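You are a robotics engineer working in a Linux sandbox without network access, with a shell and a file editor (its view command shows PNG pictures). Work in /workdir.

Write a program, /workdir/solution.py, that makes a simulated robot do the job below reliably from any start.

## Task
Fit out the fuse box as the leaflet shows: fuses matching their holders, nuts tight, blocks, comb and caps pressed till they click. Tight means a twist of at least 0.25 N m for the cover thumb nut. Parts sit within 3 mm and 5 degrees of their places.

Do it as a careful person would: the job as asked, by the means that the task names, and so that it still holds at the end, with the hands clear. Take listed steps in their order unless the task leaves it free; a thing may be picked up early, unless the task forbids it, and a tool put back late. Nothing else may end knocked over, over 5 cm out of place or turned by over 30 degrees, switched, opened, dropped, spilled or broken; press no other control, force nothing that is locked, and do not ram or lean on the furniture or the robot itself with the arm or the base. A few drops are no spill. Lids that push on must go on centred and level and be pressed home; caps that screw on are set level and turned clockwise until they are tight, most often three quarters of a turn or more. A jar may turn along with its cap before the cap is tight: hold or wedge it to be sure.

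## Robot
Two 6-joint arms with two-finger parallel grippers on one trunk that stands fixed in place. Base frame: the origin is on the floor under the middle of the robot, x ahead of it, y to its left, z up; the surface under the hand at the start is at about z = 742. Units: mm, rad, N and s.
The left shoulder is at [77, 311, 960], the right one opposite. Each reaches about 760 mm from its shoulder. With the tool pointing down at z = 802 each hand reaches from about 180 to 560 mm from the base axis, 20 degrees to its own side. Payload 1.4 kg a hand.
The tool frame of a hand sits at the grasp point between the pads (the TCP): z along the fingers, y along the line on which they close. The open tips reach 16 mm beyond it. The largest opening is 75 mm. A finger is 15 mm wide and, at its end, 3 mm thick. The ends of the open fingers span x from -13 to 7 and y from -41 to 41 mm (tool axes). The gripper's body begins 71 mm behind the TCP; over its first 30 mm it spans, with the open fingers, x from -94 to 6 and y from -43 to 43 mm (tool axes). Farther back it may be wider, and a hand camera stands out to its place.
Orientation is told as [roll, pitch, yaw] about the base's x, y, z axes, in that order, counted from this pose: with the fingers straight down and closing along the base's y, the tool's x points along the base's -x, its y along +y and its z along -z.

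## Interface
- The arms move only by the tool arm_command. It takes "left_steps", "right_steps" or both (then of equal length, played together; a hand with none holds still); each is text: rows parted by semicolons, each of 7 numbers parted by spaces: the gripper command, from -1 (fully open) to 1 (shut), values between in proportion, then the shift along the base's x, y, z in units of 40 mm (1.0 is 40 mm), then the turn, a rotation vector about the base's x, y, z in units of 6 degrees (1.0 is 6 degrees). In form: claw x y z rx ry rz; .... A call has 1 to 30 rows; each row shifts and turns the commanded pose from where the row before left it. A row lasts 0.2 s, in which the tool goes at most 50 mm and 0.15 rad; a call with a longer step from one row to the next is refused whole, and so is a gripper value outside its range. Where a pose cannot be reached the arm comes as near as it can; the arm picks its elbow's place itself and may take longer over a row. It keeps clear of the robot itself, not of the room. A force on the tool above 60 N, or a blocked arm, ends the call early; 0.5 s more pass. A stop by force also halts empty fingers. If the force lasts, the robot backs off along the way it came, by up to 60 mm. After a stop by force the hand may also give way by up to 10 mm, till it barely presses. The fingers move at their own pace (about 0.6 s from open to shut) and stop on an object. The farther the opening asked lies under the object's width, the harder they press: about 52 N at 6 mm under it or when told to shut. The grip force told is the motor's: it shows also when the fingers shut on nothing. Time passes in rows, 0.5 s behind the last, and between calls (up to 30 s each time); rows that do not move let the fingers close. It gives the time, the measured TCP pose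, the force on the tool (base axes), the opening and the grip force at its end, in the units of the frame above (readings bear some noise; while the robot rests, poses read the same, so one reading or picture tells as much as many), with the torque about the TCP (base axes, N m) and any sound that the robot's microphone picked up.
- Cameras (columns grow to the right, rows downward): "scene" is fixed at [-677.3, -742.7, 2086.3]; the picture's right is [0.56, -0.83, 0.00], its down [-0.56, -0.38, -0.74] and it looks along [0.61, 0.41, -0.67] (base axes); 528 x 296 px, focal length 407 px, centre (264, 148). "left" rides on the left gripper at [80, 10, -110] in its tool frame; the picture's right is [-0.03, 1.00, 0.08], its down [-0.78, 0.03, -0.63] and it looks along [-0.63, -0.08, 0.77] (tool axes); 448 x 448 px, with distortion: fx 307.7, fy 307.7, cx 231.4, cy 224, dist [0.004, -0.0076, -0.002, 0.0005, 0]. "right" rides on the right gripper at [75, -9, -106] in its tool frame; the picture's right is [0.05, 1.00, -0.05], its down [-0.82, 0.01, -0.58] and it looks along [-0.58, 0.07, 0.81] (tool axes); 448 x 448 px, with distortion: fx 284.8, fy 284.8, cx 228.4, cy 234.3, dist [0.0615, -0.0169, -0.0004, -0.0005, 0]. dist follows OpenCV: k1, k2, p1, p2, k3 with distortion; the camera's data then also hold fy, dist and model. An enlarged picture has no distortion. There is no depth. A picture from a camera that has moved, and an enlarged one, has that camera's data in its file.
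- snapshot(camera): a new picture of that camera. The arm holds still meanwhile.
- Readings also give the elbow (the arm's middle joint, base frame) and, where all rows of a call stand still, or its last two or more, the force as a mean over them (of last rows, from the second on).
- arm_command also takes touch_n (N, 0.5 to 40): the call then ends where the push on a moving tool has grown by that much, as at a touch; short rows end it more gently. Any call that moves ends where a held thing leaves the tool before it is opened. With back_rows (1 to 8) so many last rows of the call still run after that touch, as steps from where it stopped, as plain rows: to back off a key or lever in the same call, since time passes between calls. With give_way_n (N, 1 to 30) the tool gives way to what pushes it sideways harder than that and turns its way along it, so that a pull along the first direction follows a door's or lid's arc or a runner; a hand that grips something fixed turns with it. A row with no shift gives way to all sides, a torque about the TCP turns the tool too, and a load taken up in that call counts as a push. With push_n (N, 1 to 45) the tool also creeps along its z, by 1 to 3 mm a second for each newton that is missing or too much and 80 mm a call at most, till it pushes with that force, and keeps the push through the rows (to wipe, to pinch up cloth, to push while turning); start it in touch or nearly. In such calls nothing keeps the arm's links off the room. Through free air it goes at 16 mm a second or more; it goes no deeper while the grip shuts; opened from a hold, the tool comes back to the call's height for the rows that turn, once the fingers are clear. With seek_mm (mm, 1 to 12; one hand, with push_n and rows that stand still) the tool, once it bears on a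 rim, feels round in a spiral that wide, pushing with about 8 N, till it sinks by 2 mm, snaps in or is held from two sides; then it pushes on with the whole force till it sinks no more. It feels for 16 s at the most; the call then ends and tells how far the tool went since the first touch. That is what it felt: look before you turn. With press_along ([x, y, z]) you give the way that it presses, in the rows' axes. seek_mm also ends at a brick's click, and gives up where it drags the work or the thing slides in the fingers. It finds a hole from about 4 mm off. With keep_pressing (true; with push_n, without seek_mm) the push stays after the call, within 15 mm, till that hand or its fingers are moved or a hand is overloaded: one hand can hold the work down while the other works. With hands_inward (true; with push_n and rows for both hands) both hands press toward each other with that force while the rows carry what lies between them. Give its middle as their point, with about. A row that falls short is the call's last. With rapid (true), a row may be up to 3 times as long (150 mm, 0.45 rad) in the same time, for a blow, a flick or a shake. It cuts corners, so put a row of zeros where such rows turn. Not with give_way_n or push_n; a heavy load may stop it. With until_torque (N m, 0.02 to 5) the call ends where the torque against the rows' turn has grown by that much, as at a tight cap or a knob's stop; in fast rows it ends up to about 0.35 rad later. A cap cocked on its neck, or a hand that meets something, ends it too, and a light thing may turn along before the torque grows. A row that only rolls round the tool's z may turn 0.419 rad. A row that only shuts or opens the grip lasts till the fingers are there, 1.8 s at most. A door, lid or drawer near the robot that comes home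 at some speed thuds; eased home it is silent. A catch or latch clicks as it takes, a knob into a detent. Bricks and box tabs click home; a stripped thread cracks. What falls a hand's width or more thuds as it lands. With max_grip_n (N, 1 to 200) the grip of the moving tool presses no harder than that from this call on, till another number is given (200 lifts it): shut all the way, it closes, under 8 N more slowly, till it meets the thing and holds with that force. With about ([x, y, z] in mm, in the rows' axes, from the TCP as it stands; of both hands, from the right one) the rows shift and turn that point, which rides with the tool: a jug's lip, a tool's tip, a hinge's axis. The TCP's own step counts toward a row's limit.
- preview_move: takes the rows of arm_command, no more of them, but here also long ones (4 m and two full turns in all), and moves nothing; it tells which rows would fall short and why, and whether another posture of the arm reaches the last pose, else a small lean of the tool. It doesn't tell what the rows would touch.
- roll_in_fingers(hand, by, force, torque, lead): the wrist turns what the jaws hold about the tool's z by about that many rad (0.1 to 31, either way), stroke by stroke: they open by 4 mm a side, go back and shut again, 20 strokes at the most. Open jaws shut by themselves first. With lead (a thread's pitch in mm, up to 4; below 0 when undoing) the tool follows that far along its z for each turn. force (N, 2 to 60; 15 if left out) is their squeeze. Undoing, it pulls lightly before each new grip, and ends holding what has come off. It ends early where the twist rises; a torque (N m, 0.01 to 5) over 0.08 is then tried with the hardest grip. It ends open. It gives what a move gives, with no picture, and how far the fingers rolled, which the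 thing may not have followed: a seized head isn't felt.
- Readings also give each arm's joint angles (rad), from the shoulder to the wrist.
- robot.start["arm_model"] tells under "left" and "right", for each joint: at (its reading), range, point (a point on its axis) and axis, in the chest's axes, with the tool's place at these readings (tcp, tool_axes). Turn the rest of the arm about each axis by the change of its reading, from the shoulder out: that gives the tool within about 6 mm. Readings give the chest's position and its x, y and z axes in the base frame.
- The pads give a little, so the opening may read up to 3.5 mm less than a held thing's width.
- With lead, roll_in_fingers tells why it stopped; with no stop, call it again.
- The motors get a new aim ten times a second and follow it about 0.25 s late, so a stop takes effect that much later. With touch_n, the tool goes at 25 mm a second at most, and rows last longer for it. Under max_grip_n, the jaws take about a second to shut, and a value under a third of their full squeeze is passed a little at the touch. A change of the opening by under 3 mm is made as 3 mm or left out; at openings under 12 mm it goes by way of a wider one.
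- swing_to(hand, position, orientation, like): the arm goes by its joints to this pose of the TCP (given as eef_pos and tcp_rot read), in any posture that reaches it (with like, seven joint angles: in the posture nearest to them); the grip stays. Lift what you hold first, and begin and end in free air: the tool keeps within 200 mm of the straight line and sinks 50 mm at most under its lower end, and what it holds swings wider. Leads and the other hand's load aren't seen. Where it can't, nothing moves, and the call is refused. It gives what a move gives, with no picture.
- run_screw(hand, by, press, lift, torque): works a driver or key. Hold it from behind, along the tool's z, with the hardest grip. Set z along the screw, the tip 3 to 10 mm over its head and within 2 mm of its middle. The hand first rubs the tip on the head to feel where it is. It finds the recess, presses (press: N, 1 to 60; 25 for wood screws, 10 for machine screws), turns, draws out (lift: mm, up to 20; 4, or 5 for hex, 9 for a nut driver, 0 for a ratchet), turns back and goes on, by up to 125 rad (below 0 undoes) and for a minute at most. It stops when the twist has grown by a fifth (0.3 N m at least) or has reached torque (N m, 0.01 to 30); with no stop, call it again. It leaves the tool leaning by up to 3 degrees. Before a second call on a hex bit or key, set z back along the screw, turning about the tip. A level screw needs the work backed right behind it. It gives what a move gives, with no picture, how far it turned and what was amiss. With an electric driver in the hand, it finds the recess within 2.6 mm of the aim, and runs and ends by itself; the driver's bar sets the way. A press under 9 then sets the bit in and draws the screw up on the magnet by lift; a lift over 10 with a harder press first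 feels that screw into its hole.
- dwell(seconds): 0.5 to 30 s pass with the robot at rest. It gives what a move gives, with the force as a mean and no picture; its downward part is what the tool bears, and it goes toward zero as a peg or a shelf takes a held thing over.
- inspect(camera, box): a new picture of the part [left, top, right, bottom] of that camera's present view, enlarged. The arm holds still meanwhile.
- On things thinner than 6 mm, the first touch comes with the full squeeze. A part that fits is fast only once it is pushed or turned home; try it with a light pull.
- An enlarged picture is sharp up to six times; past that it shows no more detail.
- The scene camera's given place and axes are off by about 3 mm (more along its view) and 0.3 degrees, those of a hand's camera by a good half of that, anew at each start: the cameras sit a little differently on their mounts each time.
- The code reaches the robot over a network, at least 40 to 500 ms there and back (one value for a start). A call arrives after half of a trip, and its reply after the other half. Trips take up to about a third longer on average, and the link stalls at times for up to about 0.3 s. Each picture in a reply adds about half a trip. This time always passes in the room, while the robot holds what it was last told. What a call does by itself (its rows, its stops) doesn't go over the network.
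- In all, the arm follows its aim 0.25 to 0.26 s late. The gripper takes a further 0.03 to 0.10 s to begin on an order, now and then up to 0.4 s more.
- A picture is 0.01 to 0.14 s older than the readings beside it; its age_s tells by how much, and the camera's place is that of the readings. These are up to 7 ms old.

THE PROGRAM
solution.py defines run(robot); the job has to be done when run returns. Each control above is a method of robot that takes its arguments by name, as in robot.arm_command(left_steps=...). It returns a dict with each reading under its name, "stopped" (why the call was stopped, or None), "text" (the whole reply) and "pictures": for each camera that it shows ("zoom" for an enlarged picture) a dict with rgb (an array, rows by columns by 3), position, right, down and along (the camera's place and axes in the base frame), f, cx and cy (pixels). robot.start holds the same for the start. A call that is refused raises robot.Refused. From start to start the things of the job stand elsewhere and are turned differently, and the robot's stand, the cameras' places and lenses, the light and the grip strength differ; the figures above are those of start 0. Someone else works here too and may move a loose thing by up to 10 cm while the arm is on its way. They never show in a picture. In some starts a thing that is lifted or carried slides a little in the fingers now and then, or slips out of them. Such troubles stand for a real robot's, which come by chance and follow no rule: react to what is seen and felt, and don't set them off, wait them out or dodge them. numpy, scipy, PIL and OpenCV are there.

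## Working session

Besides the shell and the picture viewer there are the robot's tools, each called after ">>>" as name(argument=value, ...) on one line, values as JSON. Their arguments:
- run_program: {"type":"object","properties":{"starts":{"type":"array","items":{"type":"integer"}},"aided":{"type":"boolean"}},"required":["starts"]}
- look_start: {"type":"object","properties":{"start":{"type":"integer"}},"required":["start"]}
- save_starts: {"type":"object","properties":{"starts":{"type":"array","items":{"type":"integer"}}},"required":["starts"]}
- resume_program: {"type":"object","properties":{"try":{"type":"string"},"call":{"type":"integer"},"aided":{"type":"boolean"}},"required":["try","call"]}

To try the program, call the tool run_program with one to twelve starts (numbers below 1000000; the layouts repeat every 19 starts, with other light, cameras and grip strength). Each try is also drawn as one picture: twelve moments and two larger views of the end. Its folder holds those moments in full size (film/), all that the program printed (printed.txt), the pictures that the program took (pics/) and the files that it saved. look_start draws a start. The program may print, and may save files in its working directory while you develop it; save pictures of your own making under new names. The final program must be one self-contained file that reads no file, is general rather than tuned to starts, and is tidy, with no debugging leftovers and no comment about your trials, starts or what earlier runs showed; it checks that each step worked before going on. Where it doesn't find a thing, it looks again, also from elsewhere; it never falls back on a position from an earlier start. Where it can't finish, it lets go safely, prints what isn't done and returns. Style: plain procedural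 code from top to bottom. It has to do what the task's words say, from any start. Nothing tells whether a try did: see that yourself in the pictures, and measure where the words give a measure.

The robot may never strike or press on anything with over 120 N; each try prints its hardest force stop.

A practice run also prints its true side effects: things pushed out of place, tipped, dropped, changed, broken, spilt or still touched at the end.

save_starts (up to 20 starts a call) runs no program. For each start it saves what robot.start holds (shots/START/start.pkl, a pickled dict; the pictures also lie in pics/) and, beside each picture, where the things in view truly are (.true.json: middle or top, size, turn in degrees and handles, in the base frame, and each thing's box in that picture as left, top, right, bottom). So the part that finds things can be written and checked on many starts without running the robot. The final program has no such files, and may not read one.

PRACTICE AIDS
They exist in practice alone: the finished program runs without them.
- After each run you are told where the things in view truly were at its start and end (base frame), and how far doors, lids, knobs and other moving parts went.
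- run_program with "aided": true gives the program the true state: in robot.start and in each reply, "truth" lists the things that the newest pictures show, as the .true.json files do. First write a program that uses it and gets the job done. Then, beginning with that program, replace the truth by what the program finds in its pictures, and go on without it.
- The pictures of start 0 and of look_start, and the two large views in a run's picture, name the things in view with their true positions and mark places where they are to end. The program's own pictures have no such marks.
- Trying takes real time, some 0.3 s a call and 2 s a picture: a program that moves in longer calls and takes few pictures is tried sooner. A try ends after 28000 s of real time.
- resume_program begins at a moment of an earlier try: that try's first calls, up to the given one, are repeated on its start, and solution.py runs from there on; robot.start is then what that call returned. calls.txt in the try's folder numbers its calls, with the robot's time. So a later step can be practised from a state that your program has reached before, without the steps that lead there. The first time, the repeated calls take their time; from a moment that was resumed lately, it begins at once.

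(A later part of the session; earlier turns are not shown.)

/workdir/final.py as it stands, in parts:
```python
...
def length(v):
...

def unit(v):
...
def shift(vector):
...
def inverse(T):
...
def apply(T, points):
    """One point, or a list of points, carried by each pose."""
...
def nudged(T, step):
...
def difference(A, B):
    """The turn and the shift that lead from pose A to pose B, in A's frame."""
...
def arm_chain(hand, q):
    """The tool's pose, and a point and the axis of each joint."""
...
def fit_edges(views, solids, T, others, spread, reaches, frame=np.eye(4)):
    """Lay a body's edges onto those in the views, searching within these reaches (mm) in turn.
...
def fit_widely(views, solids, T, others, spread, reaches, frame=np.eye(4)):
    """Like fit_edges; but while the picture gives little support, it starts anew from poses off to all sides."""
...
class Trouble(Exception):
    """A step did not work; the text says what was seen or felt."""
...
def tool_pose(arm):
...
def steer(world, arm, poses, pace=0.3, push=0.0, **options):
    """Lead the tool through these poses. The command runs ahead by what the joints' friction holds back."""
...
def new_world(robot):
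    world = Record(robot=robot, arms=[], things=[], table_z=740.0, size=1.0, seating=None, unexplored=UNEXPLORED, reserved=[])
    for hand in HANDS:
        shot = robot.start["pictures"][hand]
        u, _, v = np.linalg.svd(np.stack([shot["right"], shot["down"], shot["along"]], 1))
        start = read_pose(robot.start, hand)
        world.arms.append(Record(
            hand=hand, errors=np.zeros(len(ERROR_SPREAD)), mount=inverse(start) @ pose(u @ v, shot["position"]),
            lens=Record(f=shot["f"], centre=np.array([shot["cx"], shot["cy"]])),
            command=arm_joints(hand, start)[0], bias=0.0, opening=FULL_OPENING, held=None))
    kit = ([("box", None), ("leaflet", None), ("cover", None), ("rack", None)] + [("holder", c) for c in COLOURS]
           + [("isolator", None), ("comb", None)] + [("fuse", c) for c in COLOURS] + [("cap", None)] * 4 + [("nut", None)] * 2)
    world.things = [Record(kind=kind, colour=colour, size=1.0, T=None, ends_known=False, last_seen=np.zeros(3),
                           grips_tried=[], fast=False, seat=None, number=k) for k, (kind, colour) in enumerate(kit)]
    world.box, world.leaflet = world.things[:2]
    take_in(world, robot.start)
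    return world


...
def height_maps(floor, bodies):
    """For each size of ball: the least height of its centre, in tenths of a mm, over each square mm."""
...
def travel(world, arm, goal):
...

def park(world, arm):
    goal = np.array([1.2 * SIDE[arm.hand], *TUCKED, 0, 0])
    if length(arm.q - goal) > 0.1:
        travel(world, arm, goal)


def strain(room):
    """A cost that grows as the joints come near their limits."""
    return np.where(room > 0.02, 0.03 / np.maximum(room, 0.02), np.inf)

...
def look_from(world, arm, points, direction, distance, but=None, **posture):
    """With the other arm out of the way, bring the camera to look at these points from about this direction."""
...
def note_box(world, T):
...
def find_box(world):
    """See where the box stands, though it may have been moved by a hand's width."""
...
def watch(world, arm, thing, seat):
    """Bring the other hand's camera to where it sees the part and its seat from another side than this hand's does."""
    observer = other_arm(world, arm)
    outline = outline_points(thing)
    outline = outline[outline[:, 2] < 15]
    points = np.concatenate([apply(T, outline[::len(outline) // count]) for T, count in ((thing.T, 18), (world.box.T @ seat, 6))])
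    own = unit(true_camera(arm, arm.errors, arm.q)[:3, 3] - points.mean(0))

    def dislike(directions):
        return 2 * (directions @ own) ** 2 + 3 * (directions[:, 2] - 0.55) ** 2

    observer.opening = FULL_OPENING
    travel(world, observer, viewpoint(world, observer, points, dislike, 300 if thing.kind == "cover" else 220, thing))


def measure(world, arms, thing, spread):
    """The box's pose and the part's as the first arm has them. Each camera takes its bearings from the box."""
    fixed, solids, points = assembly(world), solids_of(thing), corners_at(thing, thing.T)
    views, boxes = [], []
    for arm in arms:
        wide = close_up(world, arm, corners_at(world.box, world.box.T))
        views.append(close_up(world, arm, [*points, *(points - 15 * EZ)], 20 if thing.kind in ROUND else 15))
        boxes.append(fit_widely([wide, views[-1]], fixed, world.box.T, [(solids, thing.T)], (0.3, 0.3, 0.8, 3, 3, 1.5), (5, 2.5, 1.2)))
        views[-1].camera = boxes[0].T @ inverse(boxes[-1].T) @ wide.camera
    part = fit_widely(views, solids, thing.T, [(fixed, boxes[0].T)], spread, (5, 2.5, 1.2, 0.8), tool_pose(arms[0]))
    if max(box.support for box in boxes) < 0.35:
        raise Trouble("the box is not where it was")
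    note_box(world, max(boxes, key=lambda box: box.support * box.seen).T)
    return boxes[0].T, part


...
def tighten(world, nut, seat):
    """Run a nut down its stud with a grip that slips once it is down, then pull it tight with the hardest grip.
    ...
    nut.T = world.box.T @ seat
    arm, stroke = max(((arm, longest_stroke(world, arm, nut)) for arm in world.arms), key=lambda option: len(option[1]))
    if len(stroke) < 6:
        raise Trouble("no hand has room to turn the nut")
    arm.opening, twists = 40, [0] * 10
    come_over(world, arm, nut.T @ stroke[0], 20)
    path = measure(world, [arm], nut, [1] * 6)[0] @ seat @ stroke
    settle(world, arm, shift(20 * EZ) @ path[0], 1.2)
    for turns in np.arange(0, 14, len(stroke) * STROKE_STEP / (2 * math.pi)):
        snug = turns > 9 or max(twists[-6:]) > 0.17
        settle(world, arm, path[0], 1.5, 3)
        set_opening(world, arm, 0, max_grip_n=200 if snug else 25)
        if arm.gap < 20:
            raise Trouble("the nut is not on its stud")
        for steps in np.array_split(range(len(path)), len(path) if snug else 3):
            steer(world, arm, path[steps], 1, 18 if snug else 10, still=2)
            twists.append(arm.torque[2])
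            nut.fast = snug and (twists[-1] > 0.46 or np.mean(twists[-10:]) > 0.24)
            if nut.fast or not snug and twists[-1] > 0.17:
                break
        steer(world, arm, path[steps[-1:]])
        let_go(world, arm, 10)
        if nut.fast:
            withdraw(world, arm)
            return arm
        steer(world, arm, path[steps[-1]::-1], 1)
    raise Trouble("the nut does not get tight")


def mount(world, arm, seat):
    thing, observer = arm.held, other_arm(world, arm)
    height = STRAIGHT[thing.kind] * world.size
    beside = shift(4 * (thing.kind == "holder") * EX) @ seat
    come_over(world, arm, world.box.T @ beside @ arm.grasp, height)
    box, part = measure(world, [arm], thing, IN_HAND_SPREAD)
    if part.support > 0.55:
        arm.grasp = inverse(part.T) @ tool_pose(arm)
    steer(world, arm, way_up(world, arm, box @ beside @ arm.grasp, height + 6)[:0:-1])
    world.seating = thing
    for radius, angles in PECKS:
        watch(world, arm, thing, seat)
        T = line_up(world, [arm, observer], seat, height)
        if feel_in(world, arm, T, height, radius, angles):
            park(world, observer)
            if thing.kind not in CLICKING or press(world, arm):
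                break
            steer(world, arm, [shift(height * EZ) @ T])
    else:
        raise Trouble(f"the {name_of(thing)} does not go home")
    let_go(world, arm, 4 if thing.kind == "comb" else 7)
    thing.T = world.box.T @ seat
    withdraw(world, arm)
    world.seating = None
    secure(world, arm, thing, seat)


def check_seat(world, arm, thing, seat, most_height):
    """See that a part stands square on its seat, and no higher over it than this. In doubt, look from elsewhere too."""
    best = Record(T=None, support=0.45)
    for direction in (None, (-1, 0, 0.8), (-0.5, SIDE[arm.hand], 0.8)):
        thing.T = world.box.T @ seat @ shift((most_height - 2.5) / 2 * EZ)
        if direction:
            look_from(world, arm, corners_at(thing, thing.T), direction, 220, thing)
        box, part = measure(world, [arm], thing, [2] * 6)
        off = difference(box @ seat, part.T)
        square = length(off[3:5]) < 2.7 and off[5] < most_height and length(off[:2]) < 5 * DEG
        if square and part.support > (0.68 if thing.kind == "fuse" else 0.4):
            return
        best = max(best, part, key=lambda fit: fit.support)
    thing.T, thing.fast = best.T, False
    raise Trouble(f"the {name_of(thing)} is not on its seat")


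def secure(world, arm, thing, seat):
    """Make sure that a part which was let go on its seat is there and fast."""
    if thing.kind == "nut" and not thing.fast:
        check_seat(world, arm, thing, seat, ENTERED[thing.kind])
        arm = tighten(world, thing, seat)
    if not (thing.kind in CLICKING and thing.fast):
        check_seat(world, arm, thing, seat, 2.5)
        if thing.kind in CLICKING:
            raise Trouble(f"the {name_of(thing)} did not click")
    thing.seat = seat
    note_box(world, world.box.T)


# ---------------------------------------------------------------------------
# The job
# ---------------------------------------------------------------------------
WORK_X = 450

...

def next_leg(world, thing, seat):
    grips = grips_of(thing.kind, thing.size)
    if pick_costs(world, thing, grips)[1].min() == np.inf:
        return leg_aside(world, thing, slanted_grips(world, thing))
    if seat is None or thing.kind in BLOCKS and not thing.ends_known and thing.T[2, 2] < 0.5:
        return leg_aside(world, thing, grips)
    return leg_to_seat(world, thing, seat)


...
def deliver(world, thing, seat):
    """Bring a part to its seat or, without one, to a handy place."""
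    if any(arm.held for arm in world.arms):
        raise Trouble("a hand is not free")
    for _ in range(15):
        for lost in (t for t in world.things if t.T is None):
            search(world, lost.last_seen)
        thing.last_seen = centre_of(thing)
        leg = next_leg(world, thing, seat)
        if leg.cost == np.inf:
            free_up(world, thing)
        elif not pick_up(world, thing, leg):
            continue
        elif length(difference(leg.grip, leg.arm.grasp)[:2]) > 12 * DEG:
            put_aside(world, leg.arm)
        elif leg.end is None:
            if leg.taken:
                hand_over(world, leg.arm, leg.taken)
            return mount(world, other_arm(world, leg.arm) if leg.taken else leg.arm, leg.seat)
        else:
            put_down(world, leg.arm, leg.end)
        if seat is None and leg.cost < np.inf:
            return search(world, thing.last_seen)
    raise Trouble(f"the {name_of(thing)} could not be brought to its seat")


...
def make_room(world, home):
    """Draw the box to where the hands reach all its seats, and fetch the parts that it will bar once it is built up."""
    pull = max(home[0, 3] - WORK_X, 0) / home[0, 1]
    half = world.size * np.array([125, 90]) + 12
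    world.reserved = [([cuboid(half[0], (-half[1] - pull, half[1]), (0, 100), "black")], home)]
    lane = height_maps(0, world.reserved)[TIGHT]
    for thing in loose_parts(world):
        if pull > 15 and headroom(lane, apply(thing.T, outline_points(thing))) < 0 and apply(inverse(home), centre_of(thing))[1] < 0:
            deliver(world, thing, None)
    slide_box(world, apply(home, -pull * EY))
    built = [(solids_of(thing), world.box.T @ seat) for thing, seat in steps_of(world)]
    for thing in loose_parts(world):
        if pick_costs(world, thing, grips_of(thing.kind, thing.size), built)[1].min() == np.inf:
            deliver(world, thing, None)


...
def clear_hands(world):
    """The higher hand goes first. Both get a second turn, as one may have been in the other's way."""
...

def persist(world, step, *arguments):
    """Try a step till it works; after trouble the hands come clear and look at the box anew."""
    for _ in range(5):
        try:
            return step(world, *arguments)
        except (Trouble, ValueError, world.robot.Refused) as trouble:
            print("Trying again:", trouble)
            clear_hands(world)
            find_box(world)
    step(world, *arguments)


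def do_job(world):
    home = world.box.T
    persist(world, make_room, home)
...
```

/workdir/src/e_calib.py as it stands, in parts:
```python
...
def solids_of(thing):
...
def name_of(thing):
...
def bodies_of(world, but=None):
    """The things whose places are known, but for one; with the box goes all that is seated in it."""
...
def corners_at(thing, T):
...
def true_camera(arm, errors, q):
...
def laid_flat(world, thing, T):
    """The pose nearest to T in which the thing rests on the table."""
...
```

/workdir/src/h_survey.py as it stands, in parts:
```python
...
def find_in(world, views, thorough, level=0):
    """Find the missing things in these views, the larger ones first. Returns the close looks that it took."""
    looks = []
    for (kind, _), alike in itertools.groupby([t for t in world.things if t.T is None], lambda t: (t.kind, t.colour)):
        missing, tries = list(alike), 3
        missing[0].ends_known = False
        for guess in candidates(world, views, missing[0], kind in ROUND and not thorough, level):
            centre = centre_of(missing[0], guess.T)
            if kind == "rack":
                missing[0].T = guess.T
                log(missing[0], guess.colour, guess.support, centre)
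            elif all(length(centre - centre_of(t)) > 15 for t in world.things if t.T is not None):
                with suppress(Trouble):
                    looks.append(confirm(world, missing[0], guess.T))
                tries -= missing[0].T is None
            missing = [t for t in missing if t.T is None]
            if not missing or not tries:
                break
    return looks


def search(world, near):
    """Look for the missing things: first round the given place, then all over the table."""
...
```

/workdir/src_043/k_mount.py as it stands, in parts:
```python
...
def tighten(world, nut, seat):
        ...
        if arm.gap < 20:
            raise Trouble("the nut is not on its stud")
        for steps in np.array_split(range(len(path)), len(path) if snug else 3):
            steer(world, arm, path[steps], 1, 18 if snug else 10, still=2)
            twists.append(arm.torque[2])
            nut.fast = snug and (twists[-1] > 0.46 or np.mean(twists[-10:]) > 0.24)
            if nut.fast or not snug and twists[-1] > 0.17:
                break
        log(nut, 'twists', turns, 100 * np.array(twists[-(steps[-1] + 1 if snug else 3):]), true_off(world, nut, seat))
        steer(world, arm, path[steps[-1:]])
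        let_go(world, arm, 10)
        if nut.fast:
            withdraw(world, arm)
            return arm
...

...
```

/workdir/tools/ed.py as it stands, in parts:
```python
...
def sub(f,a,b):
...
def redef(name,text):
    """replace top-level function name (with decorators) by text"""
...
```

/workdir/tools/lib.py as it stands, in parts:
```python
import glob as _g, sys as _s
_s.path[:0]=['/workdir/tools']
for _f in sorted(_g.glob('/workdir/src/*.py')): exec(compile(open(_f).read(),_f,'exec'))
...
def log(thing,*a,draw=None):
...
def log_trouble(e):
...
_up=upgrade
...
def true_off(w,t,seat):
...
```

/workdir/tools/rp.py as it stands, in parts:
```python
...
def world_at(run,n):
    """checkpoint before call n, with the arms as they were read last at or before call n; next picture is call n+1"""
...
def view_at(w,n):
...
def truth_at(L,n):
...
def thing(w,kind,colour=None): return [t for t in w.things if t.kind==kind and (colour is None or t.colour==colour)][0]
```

View /tmp/a.png

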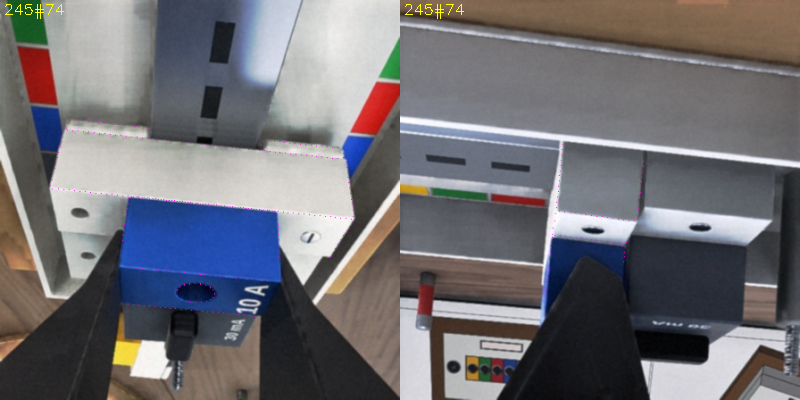

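```bash
cd /workdir && python3 - <<'EOF'
import sys; sys.path.insert(0,'tools')
from ed import *
# A
redef('park','''def park(world, arm):
    """Take the arm out of the way. Hanging free there, it also shows whether a stop has left its command elsewhere than noted."""
    goal = np.array([1.2 * SIDE[arm.hand], *TUCKED, 0, 0])
    if length(arm.q - goal) > 0.1:
        travel(world, arm, goal)
    if length(difference(*arm_chain(arm.hand, np.array([arm.q, arm.command]))[0]) / np.repeat([1.7 * DEG, 8], 3)) > 1:
        log(None, 'RESYNC', arm.hand, difference(*arm_chain(arm.hand, np.array([arm.q, arm.command]))[0]) / np.repeat([DEG, 1], 3))
        arm.command = arm.q
''')
# B
sub('f','grips_tried=[], fast=False,','grips_tried=[], turns=0, fast=False,')
sub('k','''    for turns in np.arange(0, 14, len(stroke) * STROKE_STEP / (2 * math.pi)):
        snug = turns > 9 or max(twists[-6:]) > 0.17
''','''    while nut.turns < 14:
        snug = nut.turns > 9 or max(twists[-6:]) > 0.17
        stride, push = (1, 18) if snug else (3, 18) if nut.turns > 4.5 else (11, 10)
''')
sub('k','''            raise Trouble("the nut is not on its stud")
        for steps in np.array_split(range(len(path)), len(path) if snug else 3):
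            steer(world, arm, path[steps], 1, 18 if snug else 10, still=2)
''','''            break
        for steps in np.array_split(range(len(path)), math.ceil(len(path) / stride)):
            steer(world, arm, path[steps], 1, push, still=2)
            nut.turns += len(steps) * STROKE_STEP / (2 * math.pi)
''')
sub('k',"log(nut, 'twists', turns, 100 * np.array(twists[-(steps[-1] + 1 if snug else 3):])","log(nut, 'twists', nut.turns, 100 * np.array(twists[-(steps[-1] // stride + 1):])")
sub('k','''    raise Trouble("the nut does not get tight")''','''    nut.turns = 0
    raise Trouble("the nut does not get tight")''')
# C, D
redef('check_seat','''def on_seat(world, arm, thing, seat, most_height):
    """Whether a part stands square on its seat, and no higher over it than this. In doubt, look from elsewhere too."""
    best = Record(T=None, support=0.45)
    for direction in (None, (-1, 0, 0.8), (-0.5, SIDE[arm.hand], 0.8)):
        thing.T = world.box.T @ seat @ shift((most_height - 2.5) / 2 * EZ)
        if direction:
            look_from(world, arm, corners_at(thing, thing.T), direction, 220, thing)
        box, part = measure(world, [arm], thing, [2] * 6)
        tilt, off = np.split(difference(box @ seat, part.T), 2)
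        if thing.kind in ROUND:
            sight = unit(apply(inverse(box @ seat), true_camera(arm, arm.errors, arm.q)[:3, 3]))
            off -= sight * np.clip(off[:2] @ sight[:2] / (sight[:2] @ sight[:2] + 0.2), -4, 4)
        log(thing, 'SEATED?', part.support, tilt / DEG, off)
        square = length(off[:2]) < 2.7 and off[2] < most_height and length(tilt[:2]) < 5 * DEG
        if square and part.support > (0.68 if thing.kind == "fuse" and not thing.fast else 0.4):
            return True
        best = max(best, part, key=lambda fit: fit.support)
    thing.T, thing.fast = best.T, False
    return False
''')
redef('secure','''def secure(world, arm, thing, seat):
    """Make sure that a part which was let go on its seat is there and fast. Returns False if it has to be fitted anew."""
    if thing.kind == "nut":
        if not thing.turns and not on_seat(world, arm, thing, seat, ENTERED["nut"]):
            return False
        if not thing.fast:
            arm = tighten(world, thing, seat)
        if not on_seat(world, arm, thing, seat, 2.5):
            raise Trouble("the nut is not down on the cover")
    elif not (thing.kind in CLICKING and thing.fast):
        if not on_seat(world, arm, thing, seat, 2.5) or thing.kind in CLICKING:
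            return False
    thing.seat = seat
    log(thing, 'DONE', true_off(world, thing, seat))
    note_box(world, world.box.T)
    return True
''')
sub('k','''    world.seating = None
    secure(world, arm, thing, seat)''','''    world.seating = None
    if not secure(world, arm, thing, seat):
        raise Trouble(f"the {name_of(thing)} is not on its seat")''')
sub('k','''            park(world, observer)
            if thing.kind not in''','''            thing.fast |= thing.kind == "fuse"
            park(world, observer)
            if thing.kind not in''')
sub('l','''        with suppress(Trouble):
            return secure(world, arm, thing, seat)
''','''        if secure(world, arm, thing, seat):
            return
''')
# E
sub('k','''    part = fit_widely(views, solids, thing.T, [(fixed, boxes[0].T)], spread, (5, 2.5, 1.2, 0.8), tool_pose(arms[0]))
''','''    part = max((fit(views, solids, thing.T, [(fixed, boxes[0].T)], spread, reaches, tool_pose(arms[0]))
                for fit, reaches in ((fit_widely, (5, 2.5, 1.2, 0.8)), (fit_edges, (1.2, 1.2, 0.8)))), key=lambda fit: fit.support)
''')
sub('k','''    own = unit(true_camera(arm, arm.errors, arm.q)[:3, 3] - points.mean(0))
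''','''    own = unit((true_camera(arm, arm.errors, arm.q)[:3, 3] - points.mean(0)) * (1, 1, thing.kind != "fuse"))
''')
# K
redef('persist','''def persist(world, step, *arguments):
    """Try a step till it works; after trouble the hands come clear and look at the box anew."""
    for attempt in itertools.count():
        try:
            if attempt:
                clear_hands(world)
                find_box(world)
            return step(world, *arguments)
        except (Trouble, ValueError, world.robot.Refused) as trouble:
            if attempt == 9:
                raise
            log_trouble(trouble)
            print("Trying again:", trouble)
''')
sub('l','''        for lost in (t for t in world.things if t.T is None):
            search(world, lost.last_seen)
''','''        find_lost(world)
''')
sub('l','''def next_leg(''','''def find_lost(world):
    for lost in (t for t in world.things if t.T is None):
        search(world, lost.last_seen)


def next_leg(''')
sub('l','''    lane = height_maps(0, world.reserved)[TIGHT]
''','''    lane = height_maps(0, world.reserved)[TIGHT]
    find_lost(world)
''')
sub('/workdir/tools/lib.py','NT[0]>7','NT[0]>11')
sub('/workdir/tools/lib.py',"    _up(w)\n","    _up(w)\n    for t in w.things: t.turns=getattr(t,'turns',0)\n")
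EOF
cat > /tmp/s.py <<'EOF'
import sys,glob
sys.path.insert(0,'/workdir/tools')
from rp import *
import lib
def fw(views, solids, T, others, spread, reaches, frame=np.eye(4), good=.55):
    best = fit_edges(views, solids, T, others, spread, reaches, frame)
    steps = np.diag(3 * np.multiply(spread, np.repeat([DEG, 1], 3))) @ np.kron(np.eye(2), frame[:3, :3].T @ T[:3, :3])
    for step, sign in itertools.product(steps[np.greater(spread, 0.5)], (1, -1)):
        if best.support < good:
            fit = fit_edges(views, solids, nudged(T, sign * step), others, spread, reaches, frame)
            best = fit if fit.support > best.support + 0.08 else best
    return best
for n in (335,358,360,382,388,393,417,422,428,432,437):
    w=world_at('043_start228',n-1); t=thing(w,'holder','yellow'); v=view_at(w,n)
    if t.T is None: t.T=last
    last=T=t.T; S=solids_of(t); O=bodies_of(w,t)
    out=[fit_widely([v],S,laid_flat(w,t,T),O,(0.2, 0.2, 5, 5, 5, 1), (6, 3, 1.5, 1))]
    for sp in ((4,4,3,3,3,2),(6,6,4,4,4,4)):
        f=fw([v],S,T,O,sp,(6,3,1.5,1),good=.78); out+=[f,fit_edges([v],S,f.T,O,sp,(6,3,1.5,1))]
    print(n,*[f'{f.support:.2f}/{f.all_round:.2f} {corners_at(t,f.T)[:,2].min()-w.table_z:.0f} {length(difference(f.T,laid_flat(w,t,f.T))[:3])/DEG:.0f}d |' for f in out],[(a['tilt']) for a in truth_at(w.robot.L,n) if a['name']=='yellow fuse holder'])
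EOF
python3 /tmp/s.py
```

```text
335 0.39/0.21 0 0d | 0.87/0.81 -1 22d | 0.87/0.81 -1 22d | 0.87/0.81 -1 22d | 0.87/0.81 -1 22d | [72]
358 0.62/0.42 3 1d | 0.86/0.74 -1 21d | 0.75/0.52 0 21d | 0.86/0.74 -1 21d | 0.75/0.52 1 20d | [72]
360 0.56/0.18 3 0d | 0.79/0.55 0 21d | 0.85/0.71 -1 22d | 0.86/0.71 -1 21d | 0.86/0.71 -1 22d | [72]
382 0.48/0.12 4 0d | 0.67/0.34 9 17d | 0.68/0.36 9 17d | 0.68/0.36 9 17d | 0.68/0.36 9 17d | [73]
388 0.62/0.09 4 0d | 0.85/0.78 -2 20d | 0.85/0.78 -2 20d | 0.84/0.78 -2 20d | 0.85/0.78 -2 20d | [73]
393 0.55/0.12 4 0d | 0.87/0.72 -1 20d | 0.87/0.74 -1 20d | 0.87/0.73 -1 20d | 0.88/0.74 -1 20d | [73]
417 0.49/0.11 4 0d | 0.68/0.34 8 16d | 0.68/0.34 8 17d | 0.68/0.35 8 16d | 0.68/0.34 8 17d | [74]
422 0.53/0.25 3 0d | 0.64/0.51 11 19d | 0.63/0.45 12 19d | 0.81/0.67 -0 20d | 0.82/0.67 -0 20d | [74]
428 0.61/0.11 2 0d | 0.86/0.79 -2 19d | 0.85/0.79 -2 19d | 0.85/0.78 -2 19d | 0.85/0.79 -2 19d | [74]
432 0.48/0.11 6 0d | 0.88/0.54 -1 19d | 0.88/0.54 -1 20d | 0.88/0.54 -1 20d | 0.88/0.54 -1 20d | [74]
437 0.57/0.25 2 0d | 0.61/0.52 9 17d | 0.61/0.53 9 17d | 0.85/0.72 -0 20d | 0.85/0.72 -0 20d | [74]
```

```bash
cd /workdir && wc -l src/*.py
```

```text
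   184 src/a_kin.py
   153 src/b_shapes.py
   171 src/c_fit.py
   163 src/d_find.py
   176 src/e_calib.py
   160 src/f_move.py
   193 src/g_room.py
   204 src/h_survey.py
   231 src/i_plan.py
   179 src/j_hands.py
   254 src/k_mount.py
   214 src/l_job.py
  2282 total
```

```bash
cd /workdir && cat src/h_survey.py
```

```text
# ---------------------------------------------------------------------------
# Looking the table over
# ---------------------------------------------------------------------------
# Where each hand looks, on its own side, and with how much roll (degrees)
SURVEY_SPOTS = ((270, 630, -30), (500, 630, -60), (720, 600, -30), (740, 390, 0), (740, 190, -20), (740, 0, 40),
                (580, -20, 90), (580, 200, 30), (580, 420, -20), (420, 500, -40), (420, 300, 10), (420, 100, 50),
                (270, 0, -30), (270, 220, 0), (270, 440, 30))
# From which sides each hand looks at the box to learn its errors: direction, distance, roll (degrees) and elbow (rad)
BOX_TOUR = (((-1, 0.2, 0.5), 260, 0, None), ((-0.4, 1, 0.7), 220, -70, None), ((-0.2, 0.6, 1), 220, -40, 0.5),
            ((-0.2, 0, 1), 220, 40, 0.65), ((-0.4, 0, 1), 220, 80, None), ((-0.6, 0.3, 1), 220, 0, None))
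# The heights on which a dropped part may land: the table, the board or the rack, the rail or the cover, the fitted cover
LEVELS = (0, 21, RAIL_Z, RIM_Z + COVER_Z)


def shoulder_side(arm, spot):
    """The direction from which an arm sees a spot with ease."""
    return unit(arm_base(arm.hand) - np.multiply(spot, (1, 1, 0)))


def nearest_arm(world, spot):
    return world.arms[int(spot[1] < 0)]


def overview(world, arm, spot, direction, roll):
    look_from(world, arm, [spot], direction, 360, roll=roll)
    return [picture(world, arm, box) for box in ((0, 0, 448, 448), (0, 0, 256, 256), (192, 0, 448, 256))]


def with_tints(views):
    for view in views:
        view.tints = tint_map(view)
    return views


def balance_white(arm, views):
    pixels = np.concatenate([v.image[::4, ::4].reshape(-1, 3) for v in views if v.arm is arm])
    pixels = pixels[pixels.max(1) < 245]
    pixels = pixels[pixels.min(1) >= np.percentile(pixels.min(1), 92)]
    arm.gains = 1 / np.median(pixels / pixels.mean(1, keepdims=True), 0).astype(np.float32)


def read_label(world, thing, views):
    """A block looks the same from both ends but for its print. Turn its pose round if that shows at the wrong end."""
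    patch = thing.size * np.array(list(itertools.product(range(-6, 7), range(-19, -9), [NOSE_Z])))
    for view in views:
        eye, ends = view.camera[:3, 3], [apply(T, patch) for T in (thing.T, thing.T @ HALF_TURN)]
        hiding = bodies_of(world) + [(solids, view.camera @ T) for solids, T in view.riders]
        shown = np.all([in_sight(eye, points, hiding).reshape(13, -1) for points in ends], (0, 2))
        at = project(view, apply(inverse(view.camera), ends)).astype(np.float32)
        if shown.sum() > 4 and 0 < at.min() < at.max() < len(view.image) and unit(eye - ends[0][0]) @ thing.T[:3, 2] > 0.2:
            lines = cv2.remap(view.image, at[..., 0], at[..., 1], cv2.INTER_LINEAR).reshape(2, 13, -1, 3)[:, shown]
            printed, plain = np.median(length(lines.std(2)), 1) + 1
            log(thing, 'label', printed, plain, shown.mean())
            if max(printed, plain) > 3 * min(printed, plain):
                thing.T, thing.ends_known = thing.T if printed > plain else thing.T @ HALF_TURN, True


def read_ends(thing, views):
    """Only its pins tell the comb's ends apart, and only its handle the cover's. Turn the pose round if they fit better so."""
    telling, rest = ([s for s in solids_of(thing) if (s.paint in ("copper", "grey")) == tells] for tells in (True, False))
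    as_found, turned_round = (fit_edges(views, telling, T, [(rest, T)], [0.1] * 6, (1,)).support for T in (thing.T, thing.T @ HALF_TURN))
    log(thing, 'ends', as_found, turned_round)
    if turned_round > as_found:
        thing.T = thing.T @ HALF_TURN
    thing.ends_known = abs(turned_round - as_found) > 0.2


def read_face(world, thing, views):
    """Caps and nuts are both black and round. See which of them fits best, and on which of its faces."""
    place, options = shift((*centre_of(thing)[:2], world.table_z)), [(thing.kind, thing.T)]
    for kind in ("cap", "nut"):
        for rest in resting_poses(kind, shape(kind, None, thing.size)):
            options += [(kind, T) for T in place @ spin(EZ, np.arange(0, 360, 360 if abs(rest[2, 2]) > 0.5 else 30) * DEG) @ rest]
    fits = [fit_edges(views, shape(kind, None, thing.size), T, bodies_of(world, thing), (0.2, 0.2, 15, 5, 5, 1), (6, 3, 1.5, 1))
            for kind, T in options]
    best = np.argmax([fit.support + fit.all_round + 0.1 * (fit.T[2, 2] > 0.5) + 0.1 * (fit is fits[0]) for fit in fits])
    if best:
        log(thing, 'rather', options[best][0], fits[best].T[2, 2], fits[best].support, fits[best].all_round, fits[0].all_round)
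        thing.T = laid_flat(world, thing, fits[best].T) if options[best][0] == thing.kind else None


def read_strips(box, views):
    """The coloured strips on the box's floor tell which way round it stands and where each holder goes."""
    points = box.size * np.array([[(a + t * (b - a), y, FLOOR_Z) for t in (0.2, 0.5, 0.8) for y in (-51, 51)]
                                  for a, b in zip(SLOT_EDGES[1:], SLOT_EDGES[2:])])
    readings = []
    for T in (box.T, box.T @ HALF_TURN):
        tints = np.concatenate([tints_at(view, apply(inverse(view.camera) @ T, points)) for view in views], 1)
        readings += [(sum((row == TINTS.index(colour)).sum() for row, colour in zip(tints, order)), order, T)
                     for order in itertools.permutations(COLOURS)]
    _, box.colour, box.T = max(readings, key=lambda reading: reading[0])
    log(box, box.colour, sorted(int(r[0]) for r in readings)[-3:])


def examine(world, arm, thing, T):
    """Have a close look at a place where the thing may lie, flat or else propped up, and note it down if it does."""
    look, solids, others = [close_up(world, arm, corners_at(thing, T))], solids_of(thing), bodies_of(world, thing)
    flat, least = on_table(world, thing, T), {"fuse": 0.38, "comb": 0.48, "nut": 0.5}.get(thing.kind, 0.55)
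    if flat:
        fit = fit_widely(look, solids, laid_flat(world, thing, T), others, (0.2, 0.2, 5, 5, 5, 1), (6, 3, 1.5, 1))
    if not flat or 0.25 < fit.support < least:
        fit, flat, least = fit_widely(look, solids, T, others, (4, 4, 3, 3, 3, 2), (6, 3, 1.5, 1)), False, 0.55 + 0.12 * flat
    log(thing, 'examine', fit.support, centre_of(thing, T), centre_of(thing, fit.T) - centre_of(thing, T), fit.all_round, 'flat' if flat else 'free', draw=(look, solids, fit.T))
    thing.T = laid_flat(world, thing, fit.T) if flat else fit.T
    if fit.support < least or thing.kind in ("cap", "nut") and fit.all_round < 0.18:
        thing.T = None
    elif thing.kind in ("cap", "nut") and fit.support < 0.85 and flat:
        read_face(world, thing, look)
    elif thing.kind in BLOCKS and not thing.ends_known:
        read_label(world, thing, look)
    elif thing.kind in ("comb", "cover") and not thing.ends_known:
        read_ends(thing, look)
    return look


def confirm(world, thing, T):
    centre = centre_of(thing, T)
    arm = nearest_arm(world, centre)
    direction = shoulder_side(arm, centre) + 0.9 * T[:3, 2] * (thing.kind in BLOCKS) + EZ * (thing.kind == "comb")
    look_from(world, arm, apply(T, corners_of(solids_of(thing))), direction, 260, thing)
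    return examine(world, arm, thing, T)


def find_in(world, views, thorough, level=0):
    """Find the missing things in these views, the larger ones first. Returns the close looks that it took."""
    looks = []
    for (kind, _), alike in itertools.groupby([t for t in world.things if t.T is None], lambda t: (t.kind, t.colour)):
        missing, tries = list(alike), 3
        missing[0].ends_known = False
        for guess in candidates(world, views, missing[0], kind in ROUND and not thorough, level):
            centre = centre_of(missing[0], guess.T)
            if kind == "rack":
                missing[0].T = guess.T
                log(missing[0], guess.colour, guess.support, centre)
            elif all(length(centre - centre_of(t)) > 15 for t in world.things if t.T is not None):
                with suppress(Trouble):
                    looks.append(confirm(world, missing[0], guess.T))
                tries -= missing[0].T is None
            missing = [t for t in missing if t.T is None]
            if not missing or not tries:
                break
    return looks


def search(world, near):
    """Look for the missing things: first round the given place, then all over the table."""
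    places = [(x, y * side) for x, y, _ in SURVEY_SPOTS for side in (-1, 1)]
    ring = [near[:2] + step for step in np.array([(0, 0), (0, 110), (0, -110), (0, 0), (-110, 0), (110, 0)])]
    views = []
    for k, place in enumerate(ring + sorted(places, key=lambda p: length(p - near[:2]))):
        if all(t.T is not None for t in world.things):
            return
        spot = np.append(np.clip(place, (270, -650), (760, 650)), world.table_z)
        views = views[-3:] + with_tints(overview(world, nearest_arm(world, spot), spot, EZ, (-1) ** k))
        find_in(world, views, False)
        for level in LEVELS[:1 if world.unexplored or k < 2 else None]:
            find_in(world, views, True, level * world.size)
    if any(t.T is None for t in world.things):
        raise Trouble("not found: " + ", ".join(name_of(t) for t in world.things if t.T is None))


def recalibrate(world, looks):
    things = [t for t in world.things if t.T is not None and t.kind not in ("leaflet", "rack")]
    for _ in range(2):
        calibrate(world, [s for thing in things for s in further_sightings(world, looks, thing)])
        update_cameras(looks)
        log(None, 'calibrated', 1000 * world.size, world.table_z)


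def survey(world, steepness):
    """Find everything on the table, and learn on the way how the arms' readings err."""
    box, looks = world.box, []
    for thing in world.things:
        thing.T, world.unexplored = None, UNEXPLORED
    for arm, (x, y, roll) in itertools.product(world.arms, SURVEY_SPOTS):
        spot = (x, y * SIDE[arm.hand], world.table_z)
        looks.append(overview(world, arm, spot, shoulder_side(arm, spot) + steepness * EZ, roll * SIDE[arm.hand] * DEG))
    views = list(itertools.chain(*looks))
    for arm in world.arms:
        balance_white(arm, views)
    with_tints(views)
    large = [t for t in world.things if t.kind in BLOCKS + ("box", "cover")]
    sightings = [s for thing in large for s in first_sightings(world, looks, thing)]
    if box.T is None:
        raise Trouble("not found: box")
    calibrate(world, sightings)
    update_cameras(looks)
    box.T = fit_along_rail(views[::3], box, box.T, bodies_of(world, box), (0.01, 0.01, 2, 5, 5, 0.01), 4).T
    recalibrate(world, looks)
    for thing in large[1:]:
        thing.T = None
    world.leaflet.T = leaflet_search([without(view, bodies_of(world)) for view in views[::3]], world.table_z)
    looks += find_in(world, views, False)
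    search(world, np.array([680, 0]))
    world.unexplored = []
    read_strips(box, views)
    corners = corners_of(solids_of(box)[1:])
    for arm, ((x, y, z), distance, roll, elbow) in itertools.product(world.arms[::-1], BOX_TOUR):
        look_from(world, arm, apply(box.T, corners), (x, y * SIDE[arm.hand], z), distance, box,
                  roll=roll * SIDE[arm.hand] * DEG, elbow=elbow)
        looks.append([close_up(world, arm, apply(box.T, corners[side * corners[:, 0] > 0])) for side in (-1, 1)])
    recalibrate(world, looks)
```

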